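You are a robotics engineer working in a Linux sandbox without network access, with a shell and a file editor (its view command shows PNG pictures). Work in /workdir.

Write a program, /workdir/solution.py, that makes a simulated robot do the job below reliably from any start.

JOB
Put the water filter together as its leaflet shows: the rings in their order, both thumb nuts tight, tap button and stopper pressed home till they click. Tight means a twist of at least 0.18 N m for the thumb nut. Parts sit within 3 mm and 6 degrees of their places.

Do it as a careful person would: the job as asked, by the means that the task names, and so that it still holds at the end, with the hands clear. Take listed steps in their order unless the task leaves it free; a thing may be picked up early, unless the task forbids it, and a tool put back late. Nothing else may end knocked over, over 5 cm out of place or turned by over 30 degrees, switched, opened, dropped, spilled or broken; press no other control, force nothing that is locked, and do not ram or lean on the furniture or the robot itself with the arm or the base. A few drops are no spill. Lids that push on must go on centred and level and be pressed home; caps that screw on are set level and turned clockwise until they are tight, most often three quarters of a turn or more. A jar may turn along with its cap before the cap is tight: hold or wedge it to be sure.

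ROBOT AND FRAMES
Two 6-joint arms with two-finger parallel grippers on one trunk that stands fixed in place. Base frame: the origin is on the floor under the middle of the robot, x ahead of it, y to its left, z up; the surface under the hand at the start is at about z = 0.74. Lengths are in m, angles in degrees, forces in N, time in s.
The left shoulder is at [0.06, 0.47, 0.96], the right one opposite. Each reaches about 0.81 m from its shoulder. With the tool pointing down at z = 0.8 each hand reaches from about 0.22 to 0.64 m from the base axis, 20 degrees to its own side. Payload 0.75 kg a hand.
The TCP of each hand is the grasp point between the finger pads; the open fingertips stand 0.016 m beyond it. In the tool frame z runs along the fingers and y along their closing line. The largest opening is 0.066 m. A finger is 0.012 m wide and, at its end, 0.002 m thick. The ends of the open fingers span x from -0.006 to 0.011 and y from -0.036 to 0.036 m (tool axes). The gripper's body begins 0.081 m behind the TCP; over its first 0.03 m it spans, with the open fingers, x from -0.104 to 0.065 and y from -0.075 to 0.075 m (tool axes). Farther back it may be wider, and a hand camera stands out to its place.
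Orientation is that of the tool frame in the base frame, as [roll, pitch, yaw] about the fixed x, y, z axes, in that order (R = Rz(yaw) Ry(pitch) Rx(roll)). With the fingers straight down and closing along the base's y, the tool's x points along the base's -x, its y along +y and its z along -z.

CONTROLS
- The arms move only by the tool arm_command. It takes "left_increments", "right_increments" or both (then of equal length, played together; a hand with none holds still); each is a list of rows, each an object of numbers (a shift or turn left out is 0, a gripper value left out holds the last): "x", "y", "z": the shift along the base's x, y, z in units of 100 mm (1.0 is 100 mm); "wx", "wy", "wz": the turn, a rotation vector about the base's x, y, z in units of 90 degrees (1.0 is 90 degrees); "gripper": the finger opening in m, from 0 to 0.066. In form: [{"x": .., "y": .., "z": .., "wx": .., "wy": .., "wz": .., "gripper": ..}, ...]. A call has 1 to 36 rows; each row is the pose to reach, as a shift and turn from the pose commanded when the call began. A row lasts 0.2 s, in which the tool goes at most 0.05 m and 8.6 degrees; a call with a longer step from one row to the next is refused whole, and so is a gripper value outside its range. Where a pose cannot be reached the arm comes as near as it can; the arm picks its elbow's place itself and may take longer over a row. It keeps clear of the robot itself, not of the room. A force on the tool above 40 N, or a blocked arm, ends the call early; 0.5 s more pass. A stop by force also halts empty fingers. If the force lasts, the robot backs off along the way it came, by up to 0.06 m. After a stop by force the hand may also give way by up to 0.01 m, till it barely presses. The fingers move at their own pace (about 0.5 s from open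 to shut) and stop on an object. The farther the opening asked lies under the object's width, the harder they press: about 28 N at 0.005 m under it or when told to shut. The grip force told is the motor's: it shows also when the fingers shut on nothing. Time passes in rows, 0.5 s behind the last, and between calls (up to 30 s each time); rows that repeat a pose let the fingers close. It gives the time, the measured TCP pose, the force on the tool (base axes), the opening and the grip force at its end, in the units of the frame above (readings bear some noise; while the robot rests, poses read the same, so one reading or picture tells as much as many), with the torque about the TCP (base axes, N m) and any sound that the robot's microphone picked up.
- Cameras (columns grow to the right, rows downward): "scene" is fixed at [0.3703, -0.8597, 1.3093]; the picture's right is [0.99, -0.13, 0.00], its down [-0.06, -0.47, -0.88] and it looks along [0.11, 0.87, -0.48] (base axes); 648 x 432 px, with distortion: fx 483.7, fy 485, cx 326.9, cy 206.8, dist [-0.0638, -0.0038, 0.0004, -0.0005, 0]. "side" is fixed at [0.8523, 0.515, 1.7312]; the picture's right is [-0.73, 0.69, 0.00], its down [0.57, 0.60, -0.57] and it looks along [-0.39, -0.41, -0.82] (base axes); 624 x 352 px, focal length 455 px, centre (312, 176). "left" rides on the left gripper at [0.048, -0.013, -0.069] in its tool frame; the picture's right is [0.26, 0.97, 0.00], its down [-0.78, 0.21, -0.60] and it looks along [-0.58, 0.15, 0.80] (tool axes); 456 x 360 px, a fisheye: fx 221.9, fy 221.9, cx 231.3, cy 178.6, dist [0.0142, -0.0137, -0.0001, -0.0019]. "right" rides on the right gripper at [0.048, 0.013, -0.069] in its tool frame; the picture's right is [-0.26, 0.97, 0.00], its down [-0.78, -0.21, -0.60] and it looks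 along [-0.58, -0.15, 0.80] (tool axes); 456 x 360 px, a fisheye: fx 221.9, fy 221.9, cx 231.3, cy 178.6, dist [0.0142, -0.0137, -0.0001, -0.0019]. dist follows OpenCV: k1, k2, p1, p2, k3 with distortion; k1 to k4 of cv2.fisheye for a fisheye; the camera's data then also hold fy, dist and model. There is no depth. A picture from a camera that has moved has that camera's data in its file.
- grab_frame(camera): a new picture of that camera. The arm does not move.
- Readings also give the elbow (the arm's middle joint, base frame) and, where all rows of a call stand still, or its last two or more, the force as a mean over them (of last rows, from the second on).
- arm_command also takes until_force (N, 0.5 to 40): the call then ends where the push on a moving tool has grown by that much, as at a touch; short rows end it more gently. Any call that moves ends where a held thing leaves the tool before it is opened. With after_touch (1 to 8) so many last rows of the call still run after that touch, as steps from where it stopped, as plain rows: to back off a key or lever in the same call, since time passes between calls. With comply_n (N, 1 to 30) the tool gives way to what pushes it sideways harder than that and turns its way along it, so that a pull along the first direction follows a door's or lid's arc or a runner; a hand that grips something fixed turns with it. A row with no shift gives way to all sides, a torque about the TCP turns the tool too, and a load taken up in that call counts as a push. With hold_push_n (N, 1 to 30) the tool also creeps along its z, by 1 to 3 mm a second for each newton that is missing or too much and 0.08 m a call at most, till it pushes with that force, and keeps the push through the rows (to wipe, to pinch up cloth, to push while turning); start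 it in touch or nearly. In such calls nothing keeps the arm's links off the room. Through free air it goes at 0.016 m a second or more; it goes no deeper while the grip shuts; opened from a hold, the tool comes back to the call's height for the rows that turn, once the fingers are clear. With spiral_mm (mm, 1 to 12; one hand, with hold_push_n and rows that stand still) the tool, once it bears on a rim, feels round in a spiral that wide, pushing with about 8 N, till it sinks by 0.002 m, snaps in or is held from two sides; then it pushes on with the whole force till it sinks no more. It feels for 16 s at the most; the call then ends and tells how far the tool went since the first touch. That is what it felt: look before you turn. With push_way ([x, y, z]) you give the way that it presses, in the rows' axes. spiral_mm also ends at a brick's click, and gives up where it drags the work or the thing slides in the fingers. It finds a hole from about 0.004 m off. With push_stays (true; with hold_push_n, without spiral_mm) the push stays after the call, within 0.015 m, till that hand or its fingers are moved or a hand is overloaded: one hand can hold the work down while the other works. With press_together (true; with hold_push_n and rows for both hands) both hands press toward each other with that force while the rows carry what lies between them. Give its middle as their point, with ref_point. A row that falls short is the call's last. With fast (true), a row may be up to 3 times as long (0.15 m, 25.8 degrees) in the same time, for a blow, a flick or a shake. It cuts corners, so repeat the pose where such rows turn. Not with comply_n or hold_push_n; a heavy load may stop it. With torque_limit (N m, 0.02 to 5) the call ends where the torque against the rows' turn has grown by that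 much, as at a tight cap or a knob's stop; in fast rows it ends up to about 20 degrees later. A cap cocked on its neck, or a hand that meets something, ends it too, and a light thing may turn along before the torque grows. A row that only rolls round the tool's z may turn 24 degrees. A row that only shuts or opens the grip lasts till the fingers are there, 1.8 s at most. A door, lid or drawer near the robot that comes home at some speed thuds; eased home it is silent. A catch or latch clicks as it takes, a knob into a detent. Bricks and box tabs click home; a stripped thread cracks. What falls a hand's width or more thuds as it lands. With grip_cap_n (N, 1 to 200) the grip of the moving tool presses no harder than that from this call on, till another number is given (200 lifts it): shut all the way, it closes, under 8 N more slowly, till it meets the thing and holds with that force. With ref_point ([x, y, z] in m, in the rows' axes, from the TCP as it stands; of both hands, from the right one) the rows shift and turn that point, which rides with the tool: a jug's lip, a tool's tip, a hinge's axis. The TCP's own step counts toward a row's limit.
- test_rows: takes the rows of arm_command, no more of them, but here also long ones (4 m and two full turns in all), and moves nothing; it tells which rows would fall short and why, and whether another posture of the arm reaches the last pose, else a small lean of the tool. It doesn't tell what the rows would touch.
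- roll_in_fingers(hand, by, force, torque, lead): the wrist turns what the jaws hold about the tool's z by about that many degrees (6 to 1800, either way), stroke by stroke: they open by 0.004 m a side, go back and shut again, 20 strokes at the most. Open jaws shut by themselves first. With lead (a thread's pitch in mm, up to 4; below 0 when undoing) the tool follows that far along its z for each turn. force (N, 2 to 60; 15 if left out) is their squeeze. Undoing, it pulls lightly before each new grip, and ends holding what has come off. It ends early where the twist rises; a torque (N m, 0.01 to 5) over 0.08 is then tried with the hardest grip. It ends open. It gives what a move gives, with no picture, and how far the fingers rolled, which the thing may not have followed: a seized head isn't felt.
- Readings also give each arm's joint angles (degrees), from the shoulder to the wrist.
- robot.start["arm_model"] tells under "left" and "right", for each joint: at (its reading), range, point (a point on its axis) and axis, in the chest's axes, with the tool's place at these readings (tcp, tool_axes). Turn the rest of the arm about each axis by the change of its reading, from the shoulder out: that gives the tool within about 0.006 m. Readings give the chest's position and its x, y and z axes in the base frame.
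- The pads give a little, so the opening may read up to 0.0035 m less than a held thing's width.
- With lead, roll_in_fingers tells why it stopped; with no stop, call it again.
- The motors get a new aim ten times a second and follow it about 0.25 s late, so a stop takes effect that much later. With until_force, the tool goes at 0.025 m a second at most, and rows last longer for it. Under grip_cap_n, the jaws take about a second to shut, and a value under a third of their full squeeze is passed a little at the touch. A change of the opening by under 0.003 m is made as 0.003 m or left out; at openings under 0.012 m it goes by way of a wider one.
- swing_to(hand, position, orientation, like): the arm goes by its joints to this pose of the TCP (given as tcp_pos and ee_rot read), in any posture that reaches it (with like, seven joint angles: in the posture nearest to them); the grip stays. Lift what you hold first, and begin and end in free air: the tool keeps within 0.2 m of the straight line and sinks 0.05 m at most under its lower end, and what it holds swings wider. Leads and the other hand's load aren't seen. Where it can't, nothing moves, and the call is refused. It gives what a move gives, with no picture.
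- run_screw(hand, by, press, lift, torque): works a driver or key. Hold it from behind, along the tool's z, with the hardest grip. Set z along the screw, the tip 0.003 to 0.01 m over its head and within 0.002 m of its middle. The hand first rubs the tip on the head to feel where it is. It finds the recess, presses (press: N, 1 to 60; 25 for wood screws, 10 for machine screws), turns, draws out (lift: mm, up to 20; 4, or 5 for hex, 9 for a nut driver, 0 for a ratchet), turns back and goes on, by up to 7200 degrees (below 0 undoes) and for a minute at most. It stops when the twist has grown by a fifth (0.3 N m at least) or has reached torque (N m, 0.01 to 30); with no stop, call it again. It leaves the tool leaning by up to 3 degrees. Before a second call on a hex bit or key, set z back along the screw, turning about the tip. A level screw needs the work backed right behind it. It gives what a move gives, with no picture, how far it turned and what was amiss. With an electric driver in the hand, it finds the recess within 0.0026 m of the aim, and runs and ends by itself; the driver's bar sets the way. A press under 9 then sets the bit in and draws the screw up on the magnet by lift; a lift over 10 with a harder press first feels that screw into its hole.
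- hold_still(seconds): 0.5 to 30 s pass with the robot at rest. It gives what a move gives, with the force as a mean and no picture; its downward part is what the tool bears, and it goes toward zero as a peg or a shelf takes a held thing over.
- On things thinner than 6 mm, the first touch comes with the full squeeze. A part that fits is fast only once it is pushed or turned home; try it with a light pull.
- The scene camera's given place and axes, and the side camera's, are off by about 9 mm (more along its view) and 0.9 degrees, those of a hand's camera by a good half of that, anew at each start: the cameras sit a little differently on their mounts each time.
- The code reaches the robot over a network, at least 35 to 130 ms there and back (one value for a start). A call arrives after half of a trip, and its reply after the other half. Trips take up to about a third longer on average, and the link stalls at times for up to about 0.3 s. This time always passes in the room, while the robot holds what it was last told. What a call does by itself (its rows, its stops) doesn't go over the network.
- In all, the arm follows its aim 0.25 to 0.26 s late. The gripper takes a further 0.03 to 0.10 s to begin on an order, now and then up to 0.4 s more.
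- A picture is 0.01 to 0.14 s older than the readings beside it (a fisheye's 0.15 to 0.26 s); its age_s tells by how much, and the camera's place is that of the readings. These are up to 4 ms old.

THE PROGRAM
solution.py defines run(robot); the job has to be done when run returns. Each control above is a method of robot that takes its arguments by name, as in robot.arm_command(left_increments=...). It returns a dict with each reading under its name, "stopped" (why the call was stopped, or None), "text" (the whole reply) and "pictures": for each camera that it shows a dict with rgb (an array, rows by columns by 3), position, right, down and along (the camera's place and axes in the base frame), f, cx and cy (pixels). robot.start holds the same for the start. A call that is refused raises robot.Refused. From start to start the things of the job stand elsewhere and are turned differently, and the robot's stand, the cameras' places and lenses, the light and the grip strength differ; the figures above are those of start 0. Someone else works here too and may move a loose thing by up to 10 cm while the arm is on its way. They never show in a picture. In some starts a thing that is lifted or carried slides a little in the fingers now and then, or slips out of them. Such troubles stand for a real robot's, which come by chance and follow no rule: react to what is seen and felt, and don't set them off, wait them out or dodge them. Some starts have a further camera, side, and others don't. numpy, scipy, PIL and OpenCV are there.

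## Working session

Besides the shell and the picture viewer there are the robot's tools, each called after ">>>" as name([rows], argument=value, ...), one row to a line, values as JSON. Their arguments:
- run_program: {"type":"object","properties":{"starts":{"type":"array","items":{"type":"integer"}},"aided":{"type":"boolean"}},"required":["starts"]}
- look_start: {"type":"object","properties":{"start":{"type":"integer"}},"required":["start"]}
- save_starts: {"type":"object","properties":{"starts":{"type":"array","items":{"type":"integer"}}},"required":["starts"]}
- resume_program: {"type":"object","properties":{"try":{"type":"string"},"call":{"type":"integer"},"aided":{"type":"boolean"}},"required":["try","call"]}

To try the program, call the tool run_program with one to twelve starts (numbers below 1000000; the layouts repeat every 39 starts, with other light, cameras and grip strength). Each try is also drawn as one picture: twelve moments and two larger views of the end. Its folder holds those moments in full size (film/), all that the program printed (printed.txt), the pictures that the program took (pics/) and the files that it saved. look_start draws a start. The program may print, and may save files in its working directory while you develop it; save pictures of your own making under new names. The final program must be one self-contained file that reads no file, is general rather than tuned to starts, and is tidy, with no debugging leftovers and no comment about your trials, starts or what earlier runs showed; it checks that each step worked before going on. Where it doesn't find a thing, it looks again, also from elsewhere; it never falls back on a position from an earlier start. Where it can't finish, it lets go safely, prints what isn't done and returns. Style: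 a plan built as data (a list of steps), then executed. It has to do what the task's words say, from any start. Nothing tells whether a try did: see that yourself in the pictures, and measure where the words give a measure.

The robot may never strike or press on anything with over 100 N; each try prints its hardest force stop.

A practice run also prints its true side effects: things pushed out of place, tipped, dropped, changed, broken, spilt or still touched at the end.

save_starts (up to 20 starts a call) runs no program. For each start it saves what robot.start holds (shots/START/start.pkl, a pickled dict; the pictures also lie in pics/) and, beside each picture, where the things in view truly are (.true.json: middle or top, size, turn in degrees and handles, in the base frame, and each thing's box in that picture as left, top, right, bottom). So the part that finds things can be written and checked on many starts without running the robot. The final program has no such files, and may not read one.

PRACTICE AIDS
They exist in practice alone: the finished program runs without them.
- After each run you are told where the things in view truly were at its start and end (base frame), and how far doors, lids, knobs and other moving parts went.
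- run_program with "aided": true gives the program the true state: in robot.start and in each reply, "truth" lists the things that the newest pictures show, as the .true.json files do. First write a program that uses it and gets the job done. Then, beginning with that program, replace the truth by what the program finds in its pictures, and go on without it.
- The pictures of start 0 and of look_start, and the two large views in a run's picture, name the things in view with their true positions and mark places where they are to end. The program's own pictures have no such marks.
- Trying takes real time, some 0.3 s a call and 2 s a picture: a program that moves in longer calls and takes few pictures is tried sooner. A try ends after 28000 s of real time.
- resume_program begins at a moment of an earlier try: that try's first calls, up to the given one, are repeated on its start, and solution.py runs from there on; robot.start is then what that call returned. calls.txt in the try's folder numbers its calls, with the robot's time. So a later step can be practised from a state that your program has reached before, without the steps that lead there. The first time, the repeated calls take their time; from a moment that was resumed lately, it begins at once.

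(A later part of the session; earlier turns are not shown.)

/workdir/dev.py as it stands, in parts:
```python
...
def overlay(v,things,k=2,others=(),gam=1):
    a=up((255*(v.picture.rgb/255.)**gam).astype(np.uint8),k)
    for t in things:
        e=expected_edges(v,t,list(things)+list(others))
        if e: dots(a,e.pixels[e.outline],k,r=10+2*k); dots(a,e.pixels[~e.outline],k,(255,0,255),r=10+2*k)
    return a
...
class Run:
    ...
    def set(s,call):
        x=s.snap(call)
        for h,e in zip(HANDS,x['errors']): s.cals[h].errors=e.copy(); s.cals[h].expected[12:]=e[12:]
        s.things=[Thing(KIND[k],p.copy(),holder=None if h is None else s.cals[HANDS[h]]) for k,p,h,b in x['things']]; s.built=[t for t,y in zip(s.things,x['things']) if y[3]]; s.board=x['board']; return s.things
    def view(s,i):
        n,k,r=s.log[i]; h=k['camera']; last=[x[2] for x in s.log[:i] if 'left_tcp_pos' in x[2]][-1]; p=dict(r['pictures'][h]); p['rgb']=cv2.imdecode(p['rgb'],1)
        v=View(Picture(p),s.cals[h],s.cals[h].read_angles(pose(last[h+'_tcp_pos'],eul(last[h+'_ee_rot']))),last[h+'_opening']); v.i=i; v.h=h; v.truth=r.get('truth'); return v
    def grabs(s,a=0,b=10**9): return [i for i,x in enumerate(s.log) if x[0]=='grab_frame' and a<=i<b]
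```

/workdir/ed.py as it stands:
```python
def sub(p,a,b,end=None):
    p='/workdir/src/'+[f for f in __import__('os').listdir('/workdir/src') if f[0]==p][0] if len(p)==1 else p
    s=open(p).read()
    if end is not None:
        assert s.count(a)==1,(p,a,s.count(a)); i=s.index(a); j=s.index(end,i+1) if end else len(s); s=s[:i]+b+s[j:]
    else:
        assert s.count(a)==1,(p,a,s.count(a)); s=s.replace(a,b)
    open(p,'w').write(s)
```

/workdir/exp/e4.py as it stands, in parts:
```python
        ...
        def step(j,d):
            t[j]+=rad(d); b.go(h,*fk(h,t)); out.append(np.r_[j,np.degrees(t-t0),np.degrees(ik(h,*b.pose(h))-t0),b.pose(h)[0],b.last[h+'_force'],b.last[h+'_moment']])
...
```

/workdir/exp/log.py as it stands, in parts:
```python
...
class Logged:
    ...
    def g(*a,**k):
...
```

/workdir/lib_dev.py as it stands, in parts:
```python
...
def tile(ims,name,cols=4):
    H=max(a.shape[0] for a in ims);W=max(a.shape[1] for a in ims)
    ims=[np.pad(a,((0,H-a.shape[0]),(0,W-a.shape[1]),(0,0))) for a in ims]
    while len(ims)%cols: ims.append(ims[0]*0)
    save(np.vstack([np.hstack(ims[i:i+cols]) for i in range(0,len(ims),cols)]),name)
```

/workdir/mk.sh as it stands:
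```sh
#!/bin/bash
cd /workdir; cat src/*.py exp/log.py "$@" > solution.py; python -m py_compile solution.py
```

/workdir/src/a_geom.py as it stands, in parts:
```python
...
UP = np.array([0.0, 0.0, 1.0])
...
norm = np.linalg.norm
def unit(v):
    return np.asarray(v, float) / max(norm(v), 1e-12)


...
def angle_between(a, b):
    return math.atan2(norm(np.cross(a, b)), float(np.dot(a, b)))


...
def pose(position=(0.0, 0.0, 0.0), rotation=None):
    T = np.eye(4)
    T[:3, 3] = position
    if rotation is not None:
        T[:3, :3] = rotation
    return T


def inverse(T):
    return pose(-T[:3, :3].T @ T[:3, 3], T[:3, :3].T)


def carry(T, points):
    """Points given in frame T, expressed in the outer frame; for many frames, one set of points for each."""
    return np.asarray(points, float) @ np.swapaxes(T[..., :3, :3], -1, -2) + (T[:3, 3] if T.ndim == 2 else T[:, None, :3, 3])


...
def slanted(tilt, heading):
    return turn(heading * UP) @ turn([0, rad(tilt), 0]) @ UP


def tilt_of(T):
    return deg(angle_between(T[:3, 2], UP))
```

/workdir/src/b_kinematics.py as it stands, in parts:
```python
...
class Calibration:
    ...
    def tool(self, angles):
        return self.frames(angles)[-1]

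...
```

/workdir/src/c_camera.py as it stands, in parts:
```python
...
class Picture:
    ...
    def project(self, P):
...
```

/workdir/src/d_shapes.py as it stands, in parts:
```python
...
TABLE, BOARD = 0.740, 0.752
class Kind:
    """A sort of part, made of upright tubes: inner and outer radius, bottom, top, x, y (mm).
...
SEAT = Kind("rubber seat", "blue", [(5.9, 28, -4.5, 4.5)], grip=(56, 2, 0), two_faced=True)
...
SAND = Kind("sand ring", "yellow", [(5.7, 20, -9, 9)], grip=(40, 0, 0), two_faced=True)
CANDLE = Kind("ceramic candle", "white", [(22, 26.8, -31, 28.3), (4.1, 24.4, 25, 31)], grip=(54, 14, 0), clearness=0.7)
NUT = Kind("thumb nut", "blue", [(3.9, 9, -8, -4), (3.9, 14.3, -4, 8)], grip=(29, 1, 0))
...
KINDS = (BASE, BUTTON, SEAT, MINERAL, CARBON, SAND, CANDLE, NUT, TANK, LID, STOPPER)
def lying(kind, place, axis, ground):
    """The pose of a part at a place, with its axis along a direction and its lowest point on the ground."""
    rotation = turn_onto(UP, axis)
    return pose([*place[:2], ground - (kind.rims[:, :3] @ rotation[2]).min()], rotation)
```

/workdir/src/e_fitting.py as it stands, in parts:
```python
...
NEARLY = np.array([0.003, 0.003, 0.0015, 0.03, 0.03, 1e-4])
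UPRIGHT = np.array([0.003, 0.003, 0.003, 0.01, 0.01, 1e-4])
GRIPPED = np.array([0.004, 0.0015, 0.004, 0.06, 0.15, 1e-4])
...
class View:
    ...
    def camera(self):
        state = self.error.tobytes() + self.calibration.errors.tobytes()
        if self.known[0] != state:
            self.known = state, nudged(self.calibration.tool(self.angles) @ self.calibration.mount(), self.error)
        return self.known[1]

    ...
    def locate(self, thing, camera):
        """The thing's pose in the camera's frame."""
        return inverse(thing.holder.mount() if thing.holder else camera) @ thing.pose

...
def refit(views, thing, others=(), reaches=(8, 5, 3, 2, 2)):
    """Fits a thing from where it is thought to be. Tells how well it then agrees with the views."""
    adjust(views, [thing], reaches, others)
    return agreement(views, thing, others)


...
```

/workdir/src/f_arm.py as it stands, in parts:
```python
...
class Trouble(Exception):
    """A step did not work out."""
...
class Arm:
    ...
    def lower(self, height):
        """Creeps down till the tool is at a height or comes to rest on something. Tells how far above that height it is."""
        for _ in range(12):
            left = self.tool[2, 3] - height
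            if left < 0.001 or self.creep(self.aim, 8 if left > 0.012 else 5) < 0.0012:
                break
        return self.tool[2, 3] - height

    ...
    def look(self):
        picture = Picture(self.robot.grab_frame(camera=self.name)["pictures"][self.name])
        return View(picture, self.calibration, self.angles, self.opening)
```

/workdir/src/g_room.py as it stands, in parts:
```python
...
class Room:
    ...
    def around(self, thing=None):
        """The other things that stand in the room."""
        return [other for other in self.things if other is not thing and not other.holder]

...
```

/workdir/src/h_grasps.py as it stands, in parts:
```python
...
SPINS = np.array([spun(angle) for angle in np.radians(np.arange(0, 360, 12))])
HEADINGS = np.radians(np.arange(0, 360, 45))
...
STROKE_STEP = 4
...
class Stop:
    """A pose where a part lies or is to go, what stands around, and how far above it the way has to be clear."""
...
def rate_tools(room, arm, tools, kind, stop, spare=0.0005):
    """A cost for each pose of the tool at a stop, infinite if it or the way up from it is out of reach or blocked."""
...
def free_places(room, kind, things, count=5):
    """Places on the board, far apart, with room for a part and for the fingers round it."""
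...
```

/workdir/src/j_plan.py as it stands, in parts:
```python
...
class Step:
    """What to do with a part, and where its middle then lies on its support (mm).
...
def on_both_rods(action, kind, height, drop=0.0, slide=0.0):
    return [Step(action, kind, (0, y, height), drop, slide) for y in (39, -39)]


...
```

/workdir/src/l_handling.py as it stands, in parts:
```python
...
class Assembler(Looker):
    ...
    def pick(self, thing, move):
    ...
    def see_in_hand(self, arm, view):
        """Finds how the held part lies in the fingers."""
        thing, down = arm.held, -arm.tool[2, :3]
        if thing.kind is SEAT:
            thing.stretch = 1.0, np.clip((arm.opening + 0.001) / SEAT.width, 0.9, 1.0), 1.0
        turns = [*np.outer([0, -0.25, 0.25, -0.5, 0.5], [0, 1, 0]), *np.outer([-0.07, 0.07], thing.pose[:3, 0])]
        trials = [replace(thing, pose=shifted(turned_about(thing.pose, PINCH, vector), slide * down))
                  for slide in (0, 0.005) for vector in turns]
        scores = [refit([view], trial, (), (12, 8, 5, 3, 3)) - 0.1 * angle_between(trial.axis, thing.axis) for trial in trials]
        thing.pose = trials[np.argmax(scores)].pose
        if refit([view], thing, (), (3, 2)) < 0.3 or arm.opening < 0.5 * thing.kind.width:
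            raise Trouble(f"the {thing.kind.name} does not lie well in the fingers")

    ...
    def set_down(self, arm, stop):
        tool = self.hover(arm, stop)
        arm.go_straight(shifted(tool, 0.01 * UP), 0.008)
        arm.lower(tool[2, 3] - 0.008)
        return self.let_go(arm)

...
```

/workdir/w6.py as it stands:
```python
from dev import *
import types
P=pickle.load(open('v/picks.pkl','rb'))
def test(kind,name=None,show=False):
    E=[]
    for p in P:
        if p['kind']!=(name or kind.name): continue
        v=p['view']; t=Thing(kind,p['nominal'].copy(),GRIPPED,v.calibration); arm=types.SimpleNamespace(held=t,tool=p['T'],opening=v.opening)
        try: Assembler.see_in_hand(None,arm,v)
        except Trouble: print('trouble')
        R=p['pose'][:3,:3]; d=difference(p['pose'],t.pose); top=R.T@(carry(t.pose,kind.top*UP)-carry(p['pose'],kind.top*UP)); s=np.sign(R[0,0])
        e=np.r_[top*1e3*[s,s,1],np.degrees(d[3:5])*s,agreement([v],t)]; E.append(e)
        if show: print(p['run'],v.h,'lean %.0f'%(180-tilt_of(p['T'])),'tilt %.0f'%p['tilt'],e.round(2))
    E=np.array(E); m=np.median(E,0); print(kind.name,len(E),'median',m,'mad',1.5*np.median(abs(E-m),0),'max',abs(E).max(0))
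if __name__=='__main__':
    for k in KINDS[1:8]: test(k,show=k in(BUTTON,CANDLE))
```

View /workdir/v/a.png

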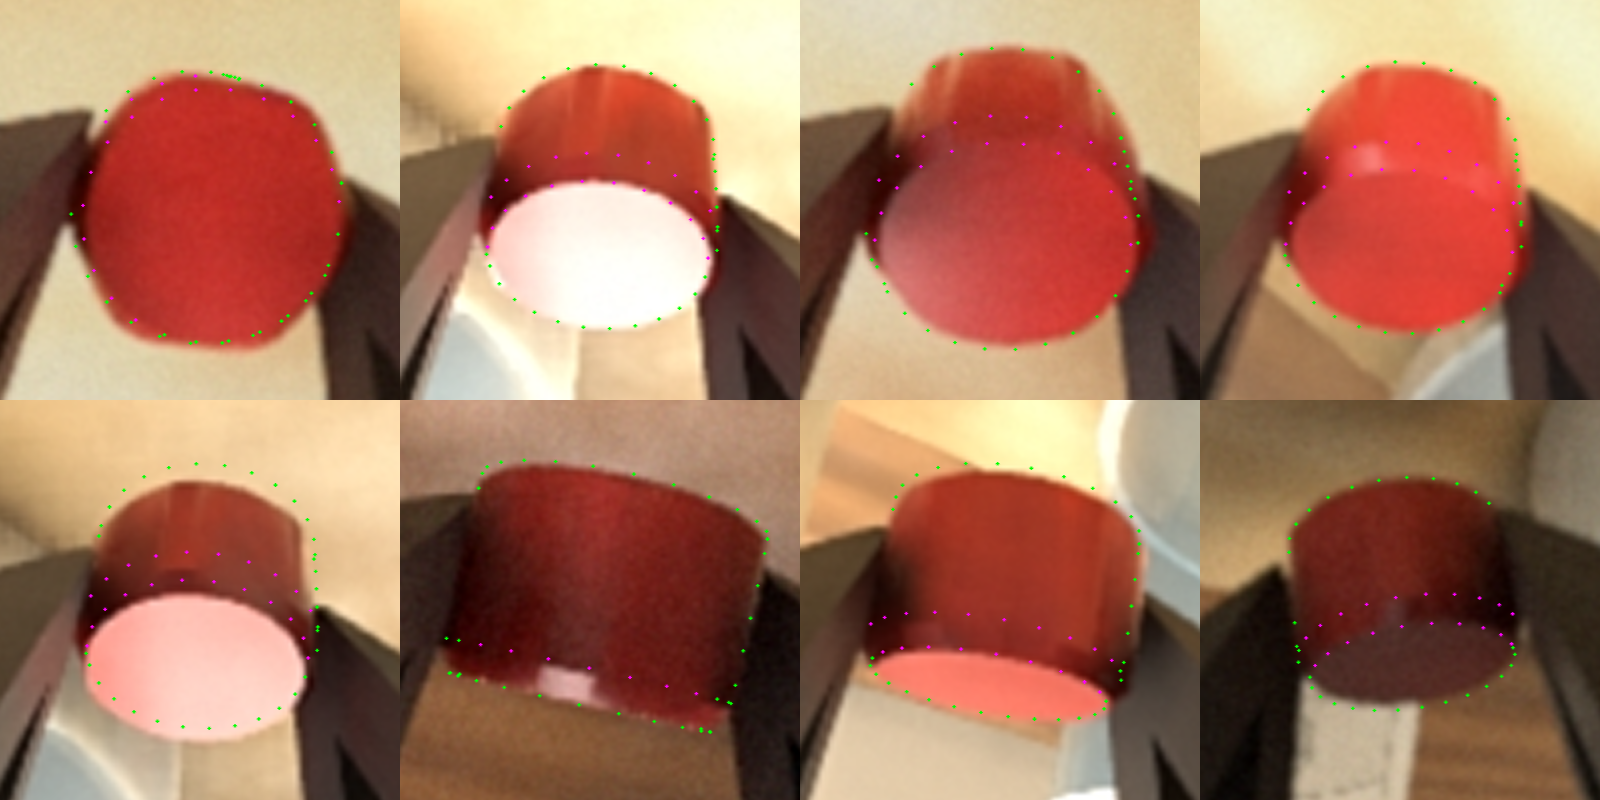

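```bash
cd /workdir; python - <<'E'
from ed import sub
sub('d','[(22, 26.8, -31, 28.3), (4.1, 24.4, 25, 31)]','[(22, 27, -31, 29.6), (4, 23, 25, 31)]')
sub('l','- 0.1 * angle_between(trial.axis, thing.axis)','- 0.4 * angle_between(trial.axis, thing.axis)')
sub('/workdir/w6.py','top=R.T@(carry(t.pose,kind.top*UP)-carry(p[\'pose\'],kind.top*UP))','zz=kind.top if kind.name=="ceramic candle" else kind.bottom; top=R.T@(carry(t.pose,zz*UP)-carry(p[\'pose\'],zz*UP))')
E
cat > x3.py <<'E'
from w6 import *
for tubes in ([(3.8, 13.25, -9, 3), (0, 13.25, 3, 6.3), (0, 12.1, 6.3, 9.2)],
 [(3.8, 13, -9, 3), (0, 13, 3, 7.5), (0, 12, 7.5, 9)],
 [(3.8, 12.8, -9, 3), (0, 12.8, 3, 7.5), (0, 12, 7.5, 9)],
 [(3.8, 12.5, -9, 3), (0, 12.5, 3, 9)],
 [(3.8, 13.2, -8.5, 3), (0, 13.2, 3, 7), (0, 12, 7, 9)],
 ):
    print(tubes); test(Kind('tap button','red',tubes,grip=(26,0,0)),show=True)
for k in KINDS[2:8]: test(k)
E
python x3.py
```

```text
[(3.8, 13.25, -9, 3), (0, 13.25, 3, 6.3), (0, 12.1, 6.3, 9.2)]
037_start0 left lean 18 tilt 0 [-0.37 -0.01  2.42 -0.28  2.07  0.66]
037_start20 left lean 18 tilt 0 [-0.47 -0.34 -0.34  0.22  0.4   0.71]
038_start0 left lean 5 tilt 0 [ 0.47 -0.79 -0.03 -0.96  0.67  0.59]
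038_start2 left lean 12 tilt 0 [-0.86 -0.6  -0.78  0.47  1.79  0.58]
038_start20 left lean 18 tilt 0 [-2.66 -0.17  0.22  0.51  1.61  0.71]
038_start3 left lean 23 tilt 36 [-1.93 -0.43  0.03 -0.32  1.02  0.68]
038_start7 left lean 42 tilt 0 [-1.81 -0.43 -0.1   0.89  0.82  0.68]
038_start9 right lean 30 tilt 0 [-1.77  0.16 -1.35 -0.66 -0.59  0.56]
tap button 8 median [-1.31 -0.39 -0.07 -0.03  0.92  0.67] mad [1.1  0.32 0.42 0.78 0.91 0.07] max [2.66 0.79 2.42 0.96 2.07 0.71]
[(3.8, 13, -9, 3), (0, 13, 3, 7.5), (0, 12, 7.5, 9)]
037_start0 left lean 18 tilt 0 [-0.37  0.89  3.57  2.08  3.12  0.63]
037_start20 left lean 18 tilt 0 [ 0.5  -0.2   0.67  0.    0.1   0.69]
038_start0 left lean 5 tilt 0 [ 1.14 -0.61  0.93 -0.9   0.2   0.62]
038_start2 left lean 12 tilt 0 [-0.38 -0.31  0.36  1.34  5.32  0.62]
038_start20 left lean 18 tilt 0 [-1.75  0.04  1.24  0.48  1.64  0.69]
038_start3 left lean 23 tilt 36 [-1.25 -0.61  0.16 -0.4   1.28  0.64]
038_start7 left lean 42 tilt 0 [-0.56 -0.22  0.42  1.02  0.81  0.63]
038_start9 right lean 30 tilt 0 [-0.46  0.04 -0.6  -0.48 -0.58  0.55]
tap button 8 median [-0.42 -0.21  0.54  0.24  1.05  0.63] mad [0.73 0.38 0.58 1.13 1.35 0.02] max [1.75 0.89 3.57 2.08 5.32 0.69]
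[(3.8, 12.8, -9, 3), (0, 12.8, 3, 7.5), (0, 12, 7.5, 9)]
037_start0 left lean 18 tilt 0 [-0.37  1.09  4.16  2.42  3.81  0.66]
037_start20 left lean 18 tilt 0 [ 0.98 -0.07  0.95  0.12 -0.37  0.67]
038_start0 left lean 5 tilt 0 [ 1.6  -0.54  0.92 -1.33 -3.45  0.58]
038_start2 left lean 12 tilt 0 [ 0.6  -0.17  0.46  2.73 -0.83  0.59]
038_start20 left lean 18 tilt 0 [-1.27  0.19  1.47  0.8   1.    0.68]
038_start3 left lean 23 tilt 36 [-0.88 -0.68  0.15 -0.35  1.18  0.62]
038_start7 left lean 42 tilt 0 [-0.08 -0.04  0.55  1.2   0.75  0.61]
038_start9 right lean 30 tilt 0 [ 0.25 -0.02 -0.32 -0.36 -0.81  0.55]
tap button 8 median [ 0.08 -0.05  0.73  0.46  0.19  0.62] mad [1.06 0.27 0.65 1.23 1.5  0.05] max [1.6  1.09 4.16 2.73 3.81 0.68]
[(3.8, 12.5, -9, 3), (0, 12.5, 3, 9)]
037_start0 left lean 18 tilt 0 [ 0.35 -0.06  3.04 -2.68  0.91  0.7 ]
037_start20 left lean 18 tilt 0 [ 1.32 -0.01  0.53  0.9  -2.96  0.71]
038_start0 left lean 5 tilt 0 [ 1.5  -0.52 -0.15  0.17 -4.48  0.61]
038_start2 left lean 12 tilt 0 [ 1.01 -0.32  0.06  1.92 -2.43  0.61]
038_start20 left lean 18 tilt 0 [-1.15  0.19  0.78  1.38 -1.69  0.77]
038_start3 left lean 23 tilt 36 [-0.09 -0.78  0.18 -0.36  0.99  0.67]
038_start7 left lean 42 tilt 0 [ 0.75  0.19  0.65  1.39 -0.4   0.68]
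038_start9 right lean 30 tilt 0 [ 1.04 -0.03 -0.18 -0.26 -2.35  0.62]
tap button 8 median [ 0.88 -0.05  0.36  0.53 -2.02  0.68] mad [0.73 0.36 0.54 1.28 1.92 0.07] max [1.5  0.78 3.04 2.68 4.48 0.77]
[(3.8, 13.2, -8.5, 3), (0, 13.2, 3, 7), (0, 12, 7, 9)]
037_start0 left lean 18 tilt 0 [-0.6   0.73  2.81  2.5   3.57  0.59]
037_start20 left lean 18 tilt 0 [ 0.57 -0.17  0.67 -0.03  0.01  0.69]
038_start0 left lean 5 tilt 0 [ 0.85 -0.6   0.89 -0.95  1.25  0.64]
038_start2 left lean 12 tilt 0 [-0.19 -0.46  0.21  0.32  3.24  0.62]
038_start20 left lean 18 tilt 0 [-1.53 -0.03  1.26  0.25  1.24  0.69]
038_start3 left lean 23 tilt 36 [ 0.16 -0.18  0.14 -0.1   1.32  0.75]
038_start7 left lean 42 tilt 0 [ 0.68 -0.14  0.72  0.95  0.64  0.7 ]
038_start9 right lean 30 tilt 0 [ 0.26 -0.23 -0.32 -0.98 -0.51  0.56]
tap button 8 median [ 0.21 -0.18  0.7   0.11  1.25  0.67] mad [0.65 0.15 0.78 0.78 1.38 0.06] max [1.53 0.73 2.81 2.5  3.57 0.75]
rubber seat 14 median [-0.39 -0.27  0.35  0.06  0.08  0.85] mad [0.69 0.22 0.29 0.33 0.23 0.06] max [1.21 0.58 1.16 0.7  0.6  0.94]
mineral ring 14 median [-0.63 -0.19  0.67  0.09  0.24  0.85] mad [0.95 0.24 0.59 0.35 0.18 0.07] max [1.6  1.84 1.61 4.56 4.91 0.93]
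carbon ring 14 median [-0.29 -0.34  0.5   0.06  0.14  0.73] mad [0.35 0.28 0.41 0.22 0.36 0.08] max [1.57 1.01 0.88 3.65 0.47 0.9 ]
sand ring 14 median [-0.14 -0.23  0.57  0.03  0.13  0.86] mad [0.77 0.2  0.44 0.18 0.34 0.06] max [1.25 0.59 1.66 0.71 0.59 0.92]
ceramic candle 14 median [ 0.04 -0.31  0.42  0.    0.16  0.97] mad [0.56 0.37 0.41 0.22 0.51 0.07] max [1.34 0.74 1.47 0.62 1.64 1.05]
thumb nut 12 median [-0.01 -0.06  1.08  0.33  0.06  0.76] mad [0.41 0.22 0.59 0.85 0.41 0.06] max [1.52 0.74 2.68 2.71 4.25 0.81]
```

```bash
cd /workdir; python - <<'E'
from ed import sub
sub('d','[(3.8, 13.25, -9, 3), (0, 13.25, 3, 6.3), (0, 12.1, 6.3, 9.2)]','[(3.8, 13.2, -8.5, 3), (0, 13.2, 3, 7), (0, 12, 7, 9)]')
sub('l','''        seen = replace(thing, spread=NEARLY)
        if refit([arm.look()]''','''        view, seen = arm.look(), replace(thing, spread=UPRIGHT)
        score = refit([view], seen, self.room.around(thing))
        shift, ray = seen.place - thing.place, unit(seen.place - view.camera()[:3, 3])
        shift -= 0.7 * ray * (shift @ ray)
        if score < 0.3 or norm(shift) > 0.005:
            raise Trouble(f"the {thing.kind.name} is no longer where it was")
        return shift

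''','    def pick(')
sub('l','''        for axis in (UP, (arm.tool @ arm.held.pose)''','''        axes = UP, (arm.tool @ arm.held.pose)[:3, 2], *(slanted(90, heading) for heading in HEADINGS), -UP
        for above, axis, place in product((0.003, 0.015), axes, free_places(self.room, kind, others)):
            stop = Stop(lying(kind, place, axis, BOARD + above), others)
            if np.isfinite(rate_tools(self.room, arm, stop.pose @ SPINS @ inverse(arm.held.pose), kind, stop)).any():
                return self.set_down(arm, stop)
''','        raise Trouble(f"there is no place')
sub('a','from dataclasses import dataclass, field, replace\n','from dataclasses import dataclass, field, replace\nfrom itertools import product\n')
sub('l','arm.lower(tool[2, 3] - 0.008)','arm.lower(tool[2, 3] - 0.02)')
sub('l','''        planned = nut.place
        arm, tools''','''        planned = np.r_[home[:2], nut.place[2]]
        nut.pose = pose(planned)
        arm, tools''')
sub('l','''        stalls, turned = 0, 0
        while stalls < 2:
            if turned > 11 * 360 or norm(nut.place - home) > 0.02:
                raise Trouble("the thumb nut does not turn tight")
''','''        stalls = strokes = 0
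        while stalls < 2:
            if strokes * len(tools) * STROKE_STEP > 12 * 360 or norm(nut.place - home) > 0.02:
                raise Trouble("the thumb nut does not turn tight")
''')
sub('l','''            stalls = stalled * (stalls + 1 if at < 10 else 1)
            turned += STROKE_STEP * at
''','''            stalls, strokes = stalled * (stalls + 1 if at < 10 else 1), strokes + 1
''')
sub('j','''    A fitted part is lowered from so many mm over its place and slides the last mm of these; a pressed one may get so many N."""''','''    A fitted part drops so many mm to its place and slides the last of these, starting at most so many degrees askew.
    A pressed part may get so many N."""''')
sub('j','''    force: float = 0.0
''','''    askew: float = 2.5
    force: float = 0.0
''')
sub('j','''def on_both_rods(action, kind, height, drop=0.0, slide=0.0):
    return [Step(action, kind, (0, y, height), drop, slide) for y in (39, -39)]''','''def on_both_rods(action, kind, height, *details):
    return [Step(action, kind, (0, y, height), *details) for y in (39, -39)]''')
sub('j','CANDLE, 173.4, 95, 54)','CANDLE, 173.4, 95, 54, 0.9)')
sub('l','tilt_of(seen) < 2.5 + 0.3 * count','tilt_of(seen) < step.askew + 0.3 * count')
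E
./mk.sh
```

```text
(no output)
```

>>> run_program(starts=[0,20,9,2], aided=true)

```text
start 0: the program ran to its end; ended at 2842 s after 1486 calls; force stops 0; side effects: none; picture: runs/039_start0/film.png
truly, at the start (base frame, m): filter base middle [0.417, 0.096, 0.861], turned -93.0 degrees; rubber seat middle [0.262, 0.379, 0.756], turned 15.0 degrees; mineral ring middle [0.235, 0.287, 0.759], turned 17.0 degrees; upper tank middle [0.547, 0.428, 0.804], turned -121.0 degrees; carbon ring middle [0.443, 0.241, 0.761], turned -71.0 degrees; ceramic candle middle [0.234, 0.073, 0.783], turned 157.0 degrees; rubber seat middle [0.271, -0.223, 0.756], turned -120.0 degrees; mineral ring middle [0.453, -0.323, 0.761], turned -106.0 degrees; carbon ring middle [0.224, -0.136, 0.761], turned 73.0 degrees; sand ring middle [0.356, 0.396, 0.761], turned 104.0 degrees; sand ring middle [0.366, -0.04, 0.761], turned -144.0 degrees; ceramic candle middle [0.301, -0.109, 0.783], turned -176.0 degrees; tank lid middle [0.443, -0.186, 0.769], turned -93.0 degrees; thumb nut middle [0.403, 0.515, 0.76], turned -81.0 degrees; thumb nut middle [0.284, -0.334, 0.76], turned -125.0 degrees; filler stopper middle [0.435, -0.058, 0.764], turned -111.0 degrees
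truly, at the end (base frame, m): filter base middle [0.414, 0.098, 0.861], turned -91.0 degrees; rubber seat middle [0.434, 0.136, 0.889], turned -34.0 degrees; mineral ring middle [0.434, 0.136, 0.903], turned 99.0 degrees; upper tank middle [0.433, 0.098, 0.937], turned -145.0 degrees; carbon ring middle [0.434, 0.137, 0.921], turned -157.0 degrees; ceramic candle middle [0.434, 0.136, 0.925], turned 161.0 degrees; rubber seat middle [0.433, 0.059, 0.889], turned 173.0 degrees; mineral ring middle [0.433, 0.059, 0.903], turned -6.0 degrees; carbon ring middle [0.433, 0.059, 0.921], turned -103.0 degrees; sand ring middle [0.434, 0.137, 0.939], turned 82.0 degrees; ceramic candle middle [0.433, 0.058, 0.925], turned -159.0 degrees; tank lid middle [0.434, 0.098, 0.999], turned 4.0 degrees; thumb nut middle [0.434, 0.137, 0.964], turned 141.0 degrees; thumb nut middle [0.433, 0.059, 0.964], turned 11.0 degrees; filler stopper middle [0.434, 0.098, 1.018], turned -63.0 degrees; tap button middle [0.318, 0.099, 0.823], turned -82.0 degrees
The filter is put together.

start 20: the program ran to its end; ended at 2489 s after 1321 calls; force stops 0; side effects: none; picture: runs/039_start20/film.png
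truly, at the start (base frame, m): filter base middle [0.523, -0.039, 0.861], turned -89.0 degrees; rubber seat middle [0.352, -0.035, 0.756], turned -178.0 degrees; mineral ring middle [0.306, 0.118, 0.761], turned -40.0 degrees; upper tank middle [0.609, 0.244, 0.804], turned 157.0 degrees; carbon ring middle [0.406, 0.272, 0.761], turned 62.0 degrees; ceramic candle middle [0.448, 0.145, 0.783], turned 176.0 degrees; rubber seat middle [0.321, -0.41, 0.756], turned 83.0 degrees; mineral ring middle [0.37, -0.312, 0.761], turned 17.0 degrees; carbon ring middle [0.314, -0.111, 0.761], turned 15.0 degrees; sand ring middle [0.338, 0.21, 0.761], turned -114.0 degrees; sand ring middle [0.322, -0.18, 0.761], turned -131.0 degrees; ceramic candle middle [0.498, -0.487, 0.783], turned -172.0 degrees; tank lid middle [0.534, -0.33, 0.769], turned -89.0 degrees; thumb nut middle [0.376, 0.384, 0.76], turned 60.0 degrees; thumb nut middle [0.374, -0.472, 0.76], turned 177.0 degrees; filler stopper middle [0.482, -0.176, 0.764], turned -137.0 degrees
truly, at the end (base frame, m): filter base middle [0.517, -0.04, 0.861], turned -89.0 degrees; rubber seat middle [0.536, 0.0, 0.889], turned 157.0 degrees; mineral ring middle [0.535, 0.0, 0.903], turned -40.0 degrees; upper tank middle [0.537, -0.039, 0.937], turned -168.0 degrees; ceramic candle middle [0.536, -0.001, 0.925], turned 108.0 degrees; rubber seat middle [0.538, -0.078, 0.889], turned 24.0 degrees; mineral ring middle [0.538, -0.078, 0.903], turned 115.0 degrees; carbon ring middle [0.538, -0.078, 0.921], turned 64.0 degrees; sand ring middle [0.536, 0.0, 0.939], turned -29.0 degrees; sand ring middle [0.538, -0.078, 0.939], turned -60.0 degrees; ceramic candle middle [0.538, -0.078, 0.925], turned -64.0 degrees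; tank lid middle [0.537, -0.039, 0.999], turned -4.0 degrees; thumb nut middle [0.537, -0.079, 0.964], turned 178.0 degrees; filler stopper middle [0.537, -0.039, 1.018], turned -171.0 degrees; tap button middle [0.421, -0.042, 0.823], turned -57.0 degrees
The filter is put together.

start 9: the program ran to its end; ended at 391 s after 186 calls; force stops 0; side effects: wf seat1 is still touched; picture: runs/039_start9/film.png
truly, at the start (base frame, m): filter base middle [0.547, 0.051, 0.861], turned -87.0 degrees; rubber seat middle [0.38, 0.178, 0.756], turned -9.0 degrees; mineral ring middle [0.519, 0.468, 0.761], turned -94.0 degrees; upper tank middle [0.573, 0.332, 0.804], turned -87.0 degrees; carbon ring middle [0.367, 0.501, 0.755], turned 72.0 degrees; ceramic candle middle [0.577, 0.192, 0.783], turned 45.0 degrees; rubber seat middle [0.499, -0.388, 0.756], turned -71.0 degrees; mineral ring middle [0.418, -0.261, 0.761], turned -113.0 degrees; carbon ring middle [0.414, -0.151, 0.761], turned -87.0 degrees; sand ring middle [0.411, 0.397, 0.761], turned 86.0 degrees; sand ring middle [0.391, -0.091, 0.761], turned 64.0 degrees; ceramic candle middle [0.383, 0.036, 0.783], turned 153.0 degrees; tank lid middle [0.555, -0.237, 0.769], turned -92.0 degrees; thumb nut middle [0.38, 0.339, 0.76], turned -15.0 degrees; thumb nut middle [0.409, -0.385, 0.76], turned 50.0 degrees; filler stopper middle [0.488, -0.099, 0.764], turned 177.0 degrees
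truly, at the end (base frame, m): filter base middle [0.547, 0.051, 0.861], turned -87.0 degrees; rubber seat middle [0.38, 0.178, 0.756], turned -9.0 degrees; mineral ring middle [0.519, 0.468, 0.761], turned -94.0 degrees; upper tank middle [0.573, 0.332, 0.804], turned -87.0 degrees; carbon ring middle [0.367, 0.502, 0.755], turned 72.0 degrees; ceramic candle middle [0.577, 0.192, 0.783], turned 45.0 degrees; rubber seat middle [0.586, 0.031, 1.075], turned -86.0 degrees; mineral ring middle [0.418, -0.261, 0.761], turned -113.0 degrees; carbon ring middle [0.414, -0.151, 0.761], turned -87.0 degrees; sand ring middle [0.411, 0.397, 0.761], turned 86.0 degrees; sand ring middle [0.391, -0.091, 0.761], turned 64.0 degrees; ceramic candle middle [0.383, 0.036, 0.783], turned 153.0 degrees; tank lid middle [0.555, -0.237, 0.769], turned -92.0 degrees; thumb nut middle [0.38, 0.339, 0.76], turned -15.0 degrees; thumb nut middle [0.409, -0.385, 0.76], turned 50.0 degrees; filler stopper middle [0.488, -0.099, 0.764], turned 177.0 degrees
The hands are not clear: there is no place to put the rubber seat down.
Stopped, because there is no place to put the rubber seat down. Not done: fit a rubber seat, fit a rubber seat, fit a mineral ring, fit a mineral ring, fit a carbon ring, fit a carbon ring, fit a sand ring, fit a sand ring, fit a ceramic candle, fit a ceramic candle, fit a thumb nut, fit a thumb nut, tighten a thumb nut, tighten a thumb nut, fit the upper tank, fit the tank lid, fit the filler stopper, press the filler stopper.

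start 2: the program ran to its end; ended at 3219 s after 1501 calls; force stops 0; side effects: none; picture: runs/039_start2/film.png
truly, at the start (base frame, m): filter base middle [0.498, 0.032, 0.861], turned -100.0 degrees; rubber seat middle [0.28, 0.113, 0.756], turned 37.0 degrees; mineral ring middle [0.272, 0.231, 0.761], turned 31.0 degrees; upper tank middle [0.533, 0.369, 0.804], turned -103.0 degrees; carbon ring middle [0.438, 0.185, 0.761], turned 85.0 degrees; ceramic candle middle [0.367, 0.221, 0.783], turned 81.0 degrees; rubber seat middle [0.427, -0.196, 0.756], turned 71.0 degrees; mineral ring middle [0.234, -0.245, 0.758], turned -137.0 degrees; carbon ring middle [0.315, 0.021, 0.761], turned -33.0 degrees; sand ring middle [0.285, 0.366, 0.761], turned 86.0 degrees; sand ring middle [0.528, -0.157, 0.761], turned 31.0 degrees; ceramic candle middle [0.37, -0.107, 0.783], turned -92.0 degrees; tank lid middle [0.432, -0.416, 0.767], turned -16.0 degrees; thumb nut middle [0.348, 0.446, 0.76], turned -57.0 degrees; thumb nut middle [0.25, -0.414, 0.748], turned -129.0 degrees; filler stopper middle [0.46, -0.118, 0.764], turned 15.0 degrees
truly, at the end (base frame, m): filter base middle [0.496, 0.037, 0.861], turned -95.0 degrees; rubber seat middle [0.519, 0.074, 0.889], turned -28.0 degrees; mineral ring middle [0.52, 0.074, 0.903], turned 71.0 degrees; upper tank middle [0.533, 0.369, 0.804], turned -103.0 degrees; carbon ring middle [0.52, 0.074, 0.921], turned -167.0 degrees; ceramic candle middle [0.367, 0.221, 0.783], turned 81.0 degrees; rubber seat middle [0.512, -0.004, 0.889], turned 15.0 degrees; mineral ring middle [0.512, -0.004, 0.903], turned 84.0 degrees; carbon ring middle [0.512, -0.003, 0.921], turned -94.0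 degrees; sand ring middle [0.52, 0.074, 0.939], turned 170.0 degrees; sand ring middle [0.512, -0.003, 0.939], turned -6.0 degrees; ceramic candle middle [0.513, -0.004, 0.925], turned -68.0 degrees; tank lid middle [0.432, -0.416, 0.767], turned -16.0 degrees; thumb nut middle [0.348, 0.446, 0.76], turned -57.0 degrees; thumb nut middle [0.25, -0.414, 0.748], turned -129.0 degrees; filler stopper middle [0.46, -0.118, 0.764], turned 15.0 degrees
Stopped, because the ceramic candle is out of reach. Not done: fit a ceramic candle, fit a thumb nut, fit a thumb nut, tighten a thumb nut, tighten a thumb nut, fit the upper tank, fit the tank lid, fit the filler stopper, press the filler stopper.
```

```bash
cd /workdir; python summ.py 039; grep -n -A22 "^fit.*rubber seat" runs/039_start9/out.txt | cut -c1-170 | head -50
```

```text
039_start0 f:rubb@132 L.. L. | f:rubb-@218 ? L. L.... | f:cera@640 ? !(  6 (left hand): the held thing left the tool; the) X(left arm was stopped: stopped in row 6) B L.. | f:cera-@758 L..... L.... | t:thum@1002 s11 T s T s B | t:thum-@1120 s9 T s T s B | f:lid@1302 B L... | f:fill@1377 L.. X(filler stopper does not sit in its pla) B || last p:fill cpu 152.54
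039_start2 f:rubb-@192 ? L.. | f:mine-@313 L. L... B L.. L. L. L. L... L... L. X(mineral ring does not go on) S B L. | f:cera@839 ? ? ? L. | f:cera-@933 ? ? ? ? ? ? X(ceramic candle could not be gripped as) B ? ? ? ? ? ? || last f:cera- cpu 333.96
039_start20 f:btn@80 L.... | f:thum-@680 L.... | t:thum@752 s17 T s T s T s B | t:thum-@917 s24 T s T s T s B | f:uppe@1104 B L... | f:lid@1185 B L. || last p:fill cpu 132.41
039_start9 f:rubb@122 L.. X(rubber seat cannot be put down as it l) X(there is no place to put rubber seat d) X(there is no place to put rubber seat d) X(there is no place to put rubber seat d) X(there is no place to put rubber seat d) X(there is no place to put rubber seat d) X(there is no place to put rubber seat d) X(there is no place to put rubber seat d) || last f:rubb cpu 77.7
23:fit [122 291s] fit a rubber seat 39
24-  search [122 291s] 
25-  rec 0.7654 rubber seat[494.0, -389.8, 756.5]t0
26-  =inspect rubber seat[494.0, -389.8, 756.5]t0 from rubber seat[493.7, -389.8, 756.5]t0 true[5.0, 1.8, -0.5]t0 
27-  =plan_move right lean54 c2.5 ->FINAL  
28-  pick [127 308s] rubber seat[494.0, -389.8, 756.5]t0 right lean54 c2.5 ->FINAL
29-    =close_in 0.0006448 aside[-0.1 -0.2] 
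30-    =see_in_hand  [ 5.9 -0.2 14.6] ax[-54.3   0.2] a0.81 op52.8 
31-  =see_in_hand  [12.6  6.3  1.2] ax[-57.3  -1.6] a0.65 op52.8 
32-  =base_stands  True a0.58 
33-  line_up [145 340s] right fit a rubber seat 39
34-    =close_in -0.0009043 aside[ 0.6 -0.3] 
35-    =see_in_hand  [14.5  8.  -2. ] ax[-57.5  -1.4] a0.67 op52.8 
36-    =close_in 0.0001234 aside[-0.6  0.1] 
37-    =see_in_hand  [14.1  7.7 -1.3] ax[-57.5  -1.5] a0.67 op52.8 
38-  =lower 0.08285  
39-  XX fit Trouble the rubber seat cannot be put down as it lies in the fingers
40-recover [172 372s] 
41-  XX recover Trouble there is no place to put the rubber seat down
42-recover [175 376s] 
43-  XX recover Trouble there is no place to put the rubber seat down
44-recover [179 381s] 
45-  XX recover Trouble there is no place to put the rubber seat down
```

View /workdir/runs/039_start0/film.png

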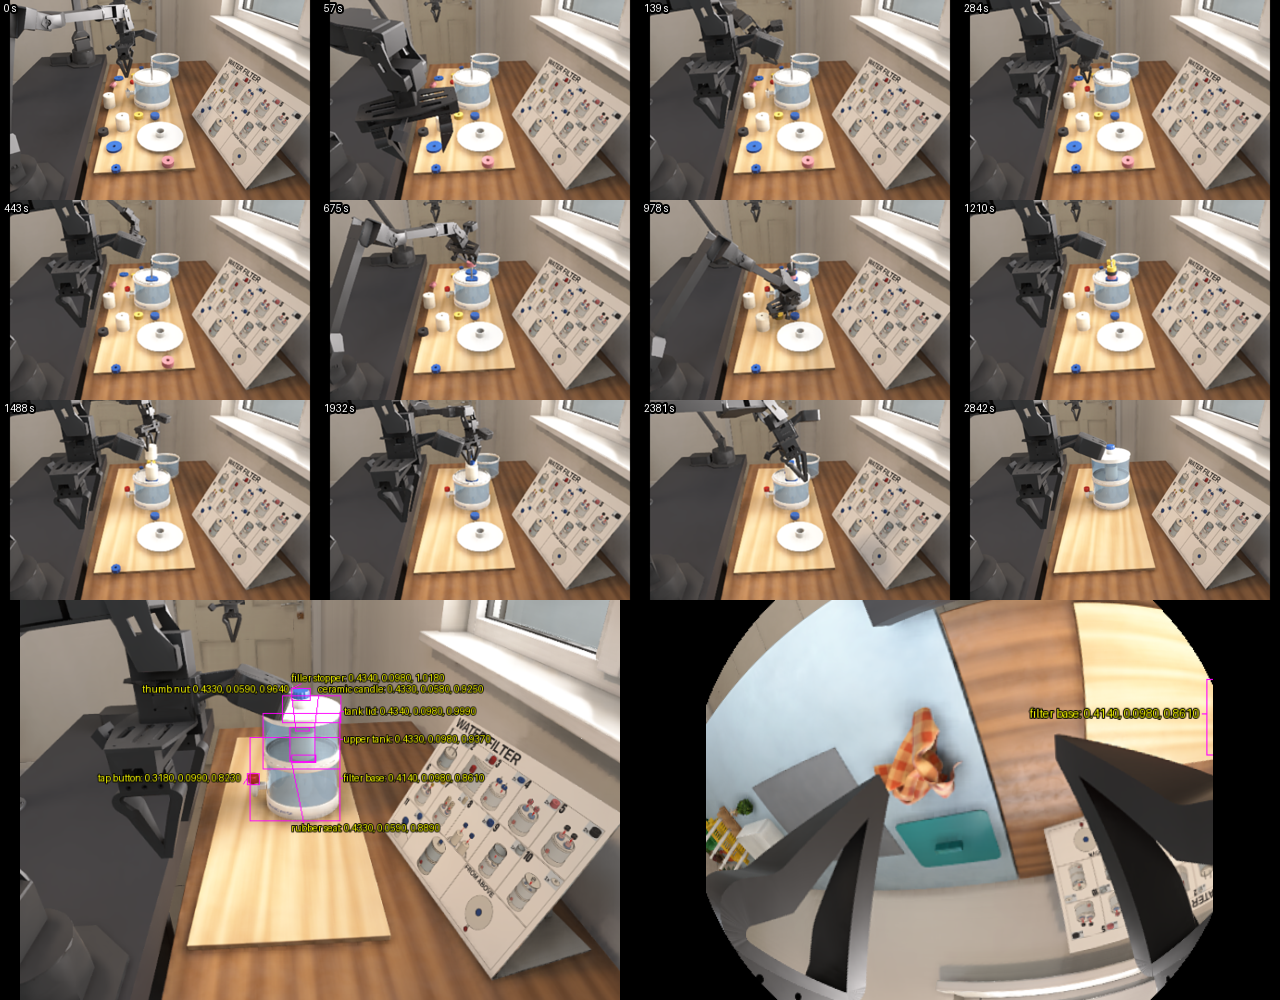

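```bash
cd /workdir; ls -l --time-style=full-iso runs/039_start*/out.txt runs/039_start*/film.png | cut -c30-; sed -n '/^fit .313/,/^fit .*carbon/p' runs/039_start2/out.txt | cut -c1-150 | head -40; sed -n '/^fit .839/,$p' runs/039_start2/out.txt | cut -c1-170 | head -60
```

```text
532 1970-01-01 00:00:00.000000000 +0000 runs/039_start0/film.png
739 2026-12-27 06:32:28.266839499 +0000 runs/039_start0/out.txt
576 1970-01-01 00:00:00.000000000 +0000 runs/039_start2/film.png
180 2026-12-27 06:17:58.021984139 +0000 runs/039_start2/out.txt
555 1970-01-01 00:00:00.000000000 +0000 runs/039_start20/film.png
645 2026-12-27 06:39:21.270045486 +0000 runs/039_start20/out.txt
679 1970-01-01 00:00:00.000000000 +0000 runs/039_start9/film.png
528 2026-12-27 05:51:09.480278385 +0000 runs/039_start9/out.txt
fit [313 587s] fit a mineral ring -39
  search [313 587s] 
  rec 0.6893 mineral ring[268.7, 235.7, 760.9]t0
  =inspect mineral ring[268.7, 235.7, 760.9]t0 from mineral ring[267.9, 235.4, 761.1]t0 true[3.3, -4.7, 0.1]t0 
  =plan_move left lean30 c0.4 ->FINAL  
  pick [318 603s] mineral ring[268.7, 235.7, 760.9]t0 left lean30 c0.4 ->FINAL
    =close_in -0.0003081 aside[0.2 0.6] 
    =see_in_hand  [ 3.1  0.2 10.9] ax[32.5  3.4] a0.84 op39.1 
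  =see_in_hand  [ 2.7  0.2 11.2] ax[32.7  3.9] a0.76 op39.1 
  =base_stands  True a0.57 
  line_up [336 628s] left fit a mineral ring -39
    =close_in -0.001419 aside[-0.6  0.4] 
    =see_in_hand  [ 2.7  0.2 11.2] ax[32.3  3.6] a0.76 op39.1 
  =lower 0.03719  
  =see_in_hand  [ 2.7  0.2 11.3] ax[32.9  3.9] a0.76 op39.1 
  =base_stands  True a0.58 
  line_up [356 653s] left fit a mineral ring -39
    =close_in -0.001458 aside[-0.4 -0.9] 
    =see_in_hand  [ 2.9  0.1 11. ] ax[31.9  3.8] a0.76 op39.1 
    =close_in -0.0004944 aside[-0.7  0.3] 
    =see_in_hand  [ 2.7  0.2 11.1] ax[33.2  3.6] a0.78 op39.1 
    =close_in -0.0005279 aside[-0.9 -0.4] 
    =see_in_hand  [ 2.8  0.2 11.1] ax[32.3  3.7] a0.76 op39.1 
  =lower 0.02184  
  =see_in_hand  [ 2.8  0.2 11.2] ax[32.3  4. ] a0.78 op39.1 
  find_base_again [392 697s] 
    =measure_base  True [515.   37.9] 173.0 a0.59 
  line_up [403 731s] left fit a mineral ring -39
    =close_in -0.002364 aside[-1.4 -0.6] 
    =see_in_hand  [ 2.5  0.2 11. ] ax[34.   3.2] a0.77 op39.1 
    =close_in -0.001862 aside[-0.4  0.5] 
    =see_in_hand  [ 2.7  0.2 10.9] ax[32.6  3. ] a0.78 op39.1 
  =lower 0.03368  
  =see_in_hand  [ 2.4  0.3 11.1] ax[34.3  2.9] a0.78 op39.1 
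  line_up [437 782s] left fit a mineral ring -39
    =close_in -0.001529 aside[ 0.4 -0.4] 
    =see_in_hand  [ 2.7  0.1 10.9] ax[33.7  3.3] a0.79 op39.1 
  =lower 0.07609  
  =see_in_hand  [ 2.7  0.2 10.8] ax[33.9  3.1] a0.81 op39.1 
  line_up [454 801s] left fit a mineral ring -39
fit [839 1362s] fit a ceramic candle 39
  search [839 1362s] 
  rec 0.4453 ceramic candle[369.6, -102.2, 783.2]t0
  =inspect  from ceramic candle[369.4, -101.9, 783.0]t0 true[0.6, -5.1, -0.0]t0 
  search [846 1386s] 
  rec 0.4519 ceramic candle[369.6, -102.2, 783.2]t0
  =inspect  from ceramic candle[369.4, -102.2, 783.2]t0 true[0.6, -4.8, -0.2]t0 
  search [862 1438s] 
  rec 0.4541 ceramic candle[369.7, -102.1, 783.1]t0
  =inspect  from ceramic candle[369.4, -102.2, 783.2]t0 true[0.6, -4.8, -0.2]t0 
  search [878 1491s] 
  rec 0.5059 ceramic candle[369.6, -102.2, 783.1]t0
  =inspect ceramic candle[369.6, -102.2, 783.1]t0 from ceramic candle[369.6, -102.3, 783.3]t0 true[0.4, -4.8, -0.1]t0 
  =plan_move left lean36 c0.6 ->FINAL  
  pick [895 1545s] ceramic candle[369.6, -102.2, 783.1]t0 left lean36 c0.6 ->FINAL
    =close_in -2.268e-05 aside[-0.1  0.2] 
    =see_in_hand  [11.3  0.3 21.7] ax[-35.4   0.7] a1.01 op53.4 
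  =see_in_hand  [11.4  0.3 21.8] ax[-35.6   0.8] a1.05 op53.4 
  =base_stands  True a0.68 
  line_up [912 1569s] left fit a ceramic candle 39
    =close_in -0.0009871 aside[0.2 0.4] 
    =see_in_hand  [11.4  0.3 21.7] ax[-35.7   0.8] a1.04 op53.4 
  =lower 0.0005724  
  =check  1 miss[ 1.1 -0.6  0. ] a0.71 true[0.3, -6.4, -0.4]t0 
fit [933 1595s] fit a ceramic candle -39
  search [933 1595s] 
  rec 0.442 ceramic candle[364.5, 226.5, 782.9]t0
  =inspect  from ceramic candle[364.3, 226.2, 782.9]t0 true[2.7, -5.2, 0.1]t0 
  search [937 1604s] 
  rec 0.4326 ceramic candle[364.2, 226.4, 783.0]t0
  =inspect  from ceramic candle[364.4, 226.5, 783.1]t0 true[2.6, -5.5, -0.1]t0 
  search [947 1630s] 
  rec 0.4177 ceramic candle[364.4, 226.3, 783.1]t0
  =inspect  from ceramic candle[364.3, 226.5, 783.1]t0 true[2.7, -5.5, -0.1]t0 
  search [957 1656s] 
  rec 0.4053 ceramic candle[364.5, 226.2, 783.0]t0
  =inspect  from ceramic candle[364.3, 226.7, 783.1]t0 true[2.7, -5.7, -0.1]t0 
  search [968 1682s] 
  rec 0.4282 ceramic candle[364.6, 226.4, 783.0]t0
  =inspect  from ceramic candle[364.4, 226.5, 783.1]t0 true[2.6, -5.5, -0.1]t0 
  search [978 1708s] 
  rec 0.4218 ceramic candle[364.7, 226.4, 783.0]t0
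  =inspect  from ceramic candle[364.3, 226.7, 783.1]t0 true[2.7, -5.7, -0.1]t0 
  XX fit Trouble the ceramic candle could not be gripped as its place asks
recover [988 1734s] 
find_base_again [991 1739s] 
  =measure_base  True [514.1  41.8] 175.5 a0.54 
fit [1005 1787s] fit a ceramic candle -39
  search [1005 1787s] 
  rec 0.4036 ceramic candle[364.6, 226.4, 783.0]t0
  =inspect  from ceramic candle[364.3, 226.6, 783.1]t0 true[2.7, -5.6, -0.1]t0 
  search [1015 1814s] 
  rec 0.4089 ceramic candle[364.6, 226.3, 783.0]t0
  =inspect  from ceramic candle[364.4, 226.7, 783.1]t0 true[2.6, -5.7, -0.1]t0 
  search [1026 1841s] 
  rec 0.4414 ceramic candle[364.4, 226.3, 783.0]t0
  =inspect  from ceramic candle[364.2, 226.7, 783.1]t0 true[2.8, -5.7, -0.1]t0 
  search [1037 1868s] 
  rec 0.3939 ceramic candle[364.6, 226.4, 783.0]t0
  =inspect  from ceramic candle[364.4, 226.6, 783.1]t0 true[2.6, -5.6, -0.1]t0 
```

```bash
cd /workdir; cat > x4.py <<'E'
from dev import *
def held_view(run,i):
    R=Run('runs/'+run); T=R.set(i+2); v=R.view(i); t=[t for t in T if t.holder][0]; t.spread=GRIPPED
    if t.kind is SEAT: t.stretch=1.0,np.clip((v.opening+0.001)/SEAT.width,0.9,1),1.0
    return R,v,t
def crop(v,t,k=3,h=300,others=(),plain=False):
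    c=v.picture.project(v.locate(t,v.camera())[:3,3])*k; x,y=c.astype(int); a=overlay(v,[] if plain else [t],k,others); a=np.pad(a,((h,h),(h,h),(0,0))); return a[y:y+2*h,x:x+2*h]
if __name__=='__main__':
    ims=[]
    R=Run('runs/039_start9'); g=R.grabs(127,150); print(g)
    for i in g[1:3]:
        R,v,t=held_view('039_start9',i); print(t.place*1e3); ims.append(crop(v,t))
    R=Run('runs/039_start2'); g=R.grabs(318,340); print(g)
    R,v,t=held_view('039_start2',g[2]); ims.append(crop(v,t))
    T=R.set(934); t=[t for t in T if t.kind is CANDLE and t.place[2]<0.8][0]
    for i in R.grabs(933,937)+R.grabs(937,947)[-1:]: ims.append(crop(R.view(i),t))
    tile(ims,'a',3)
E
python x4.py
```

```text
[129, 141, 144]
[ 6.24  0.   13.35]
[12.61  6.35  1.17]
[319, 333, 335]
```

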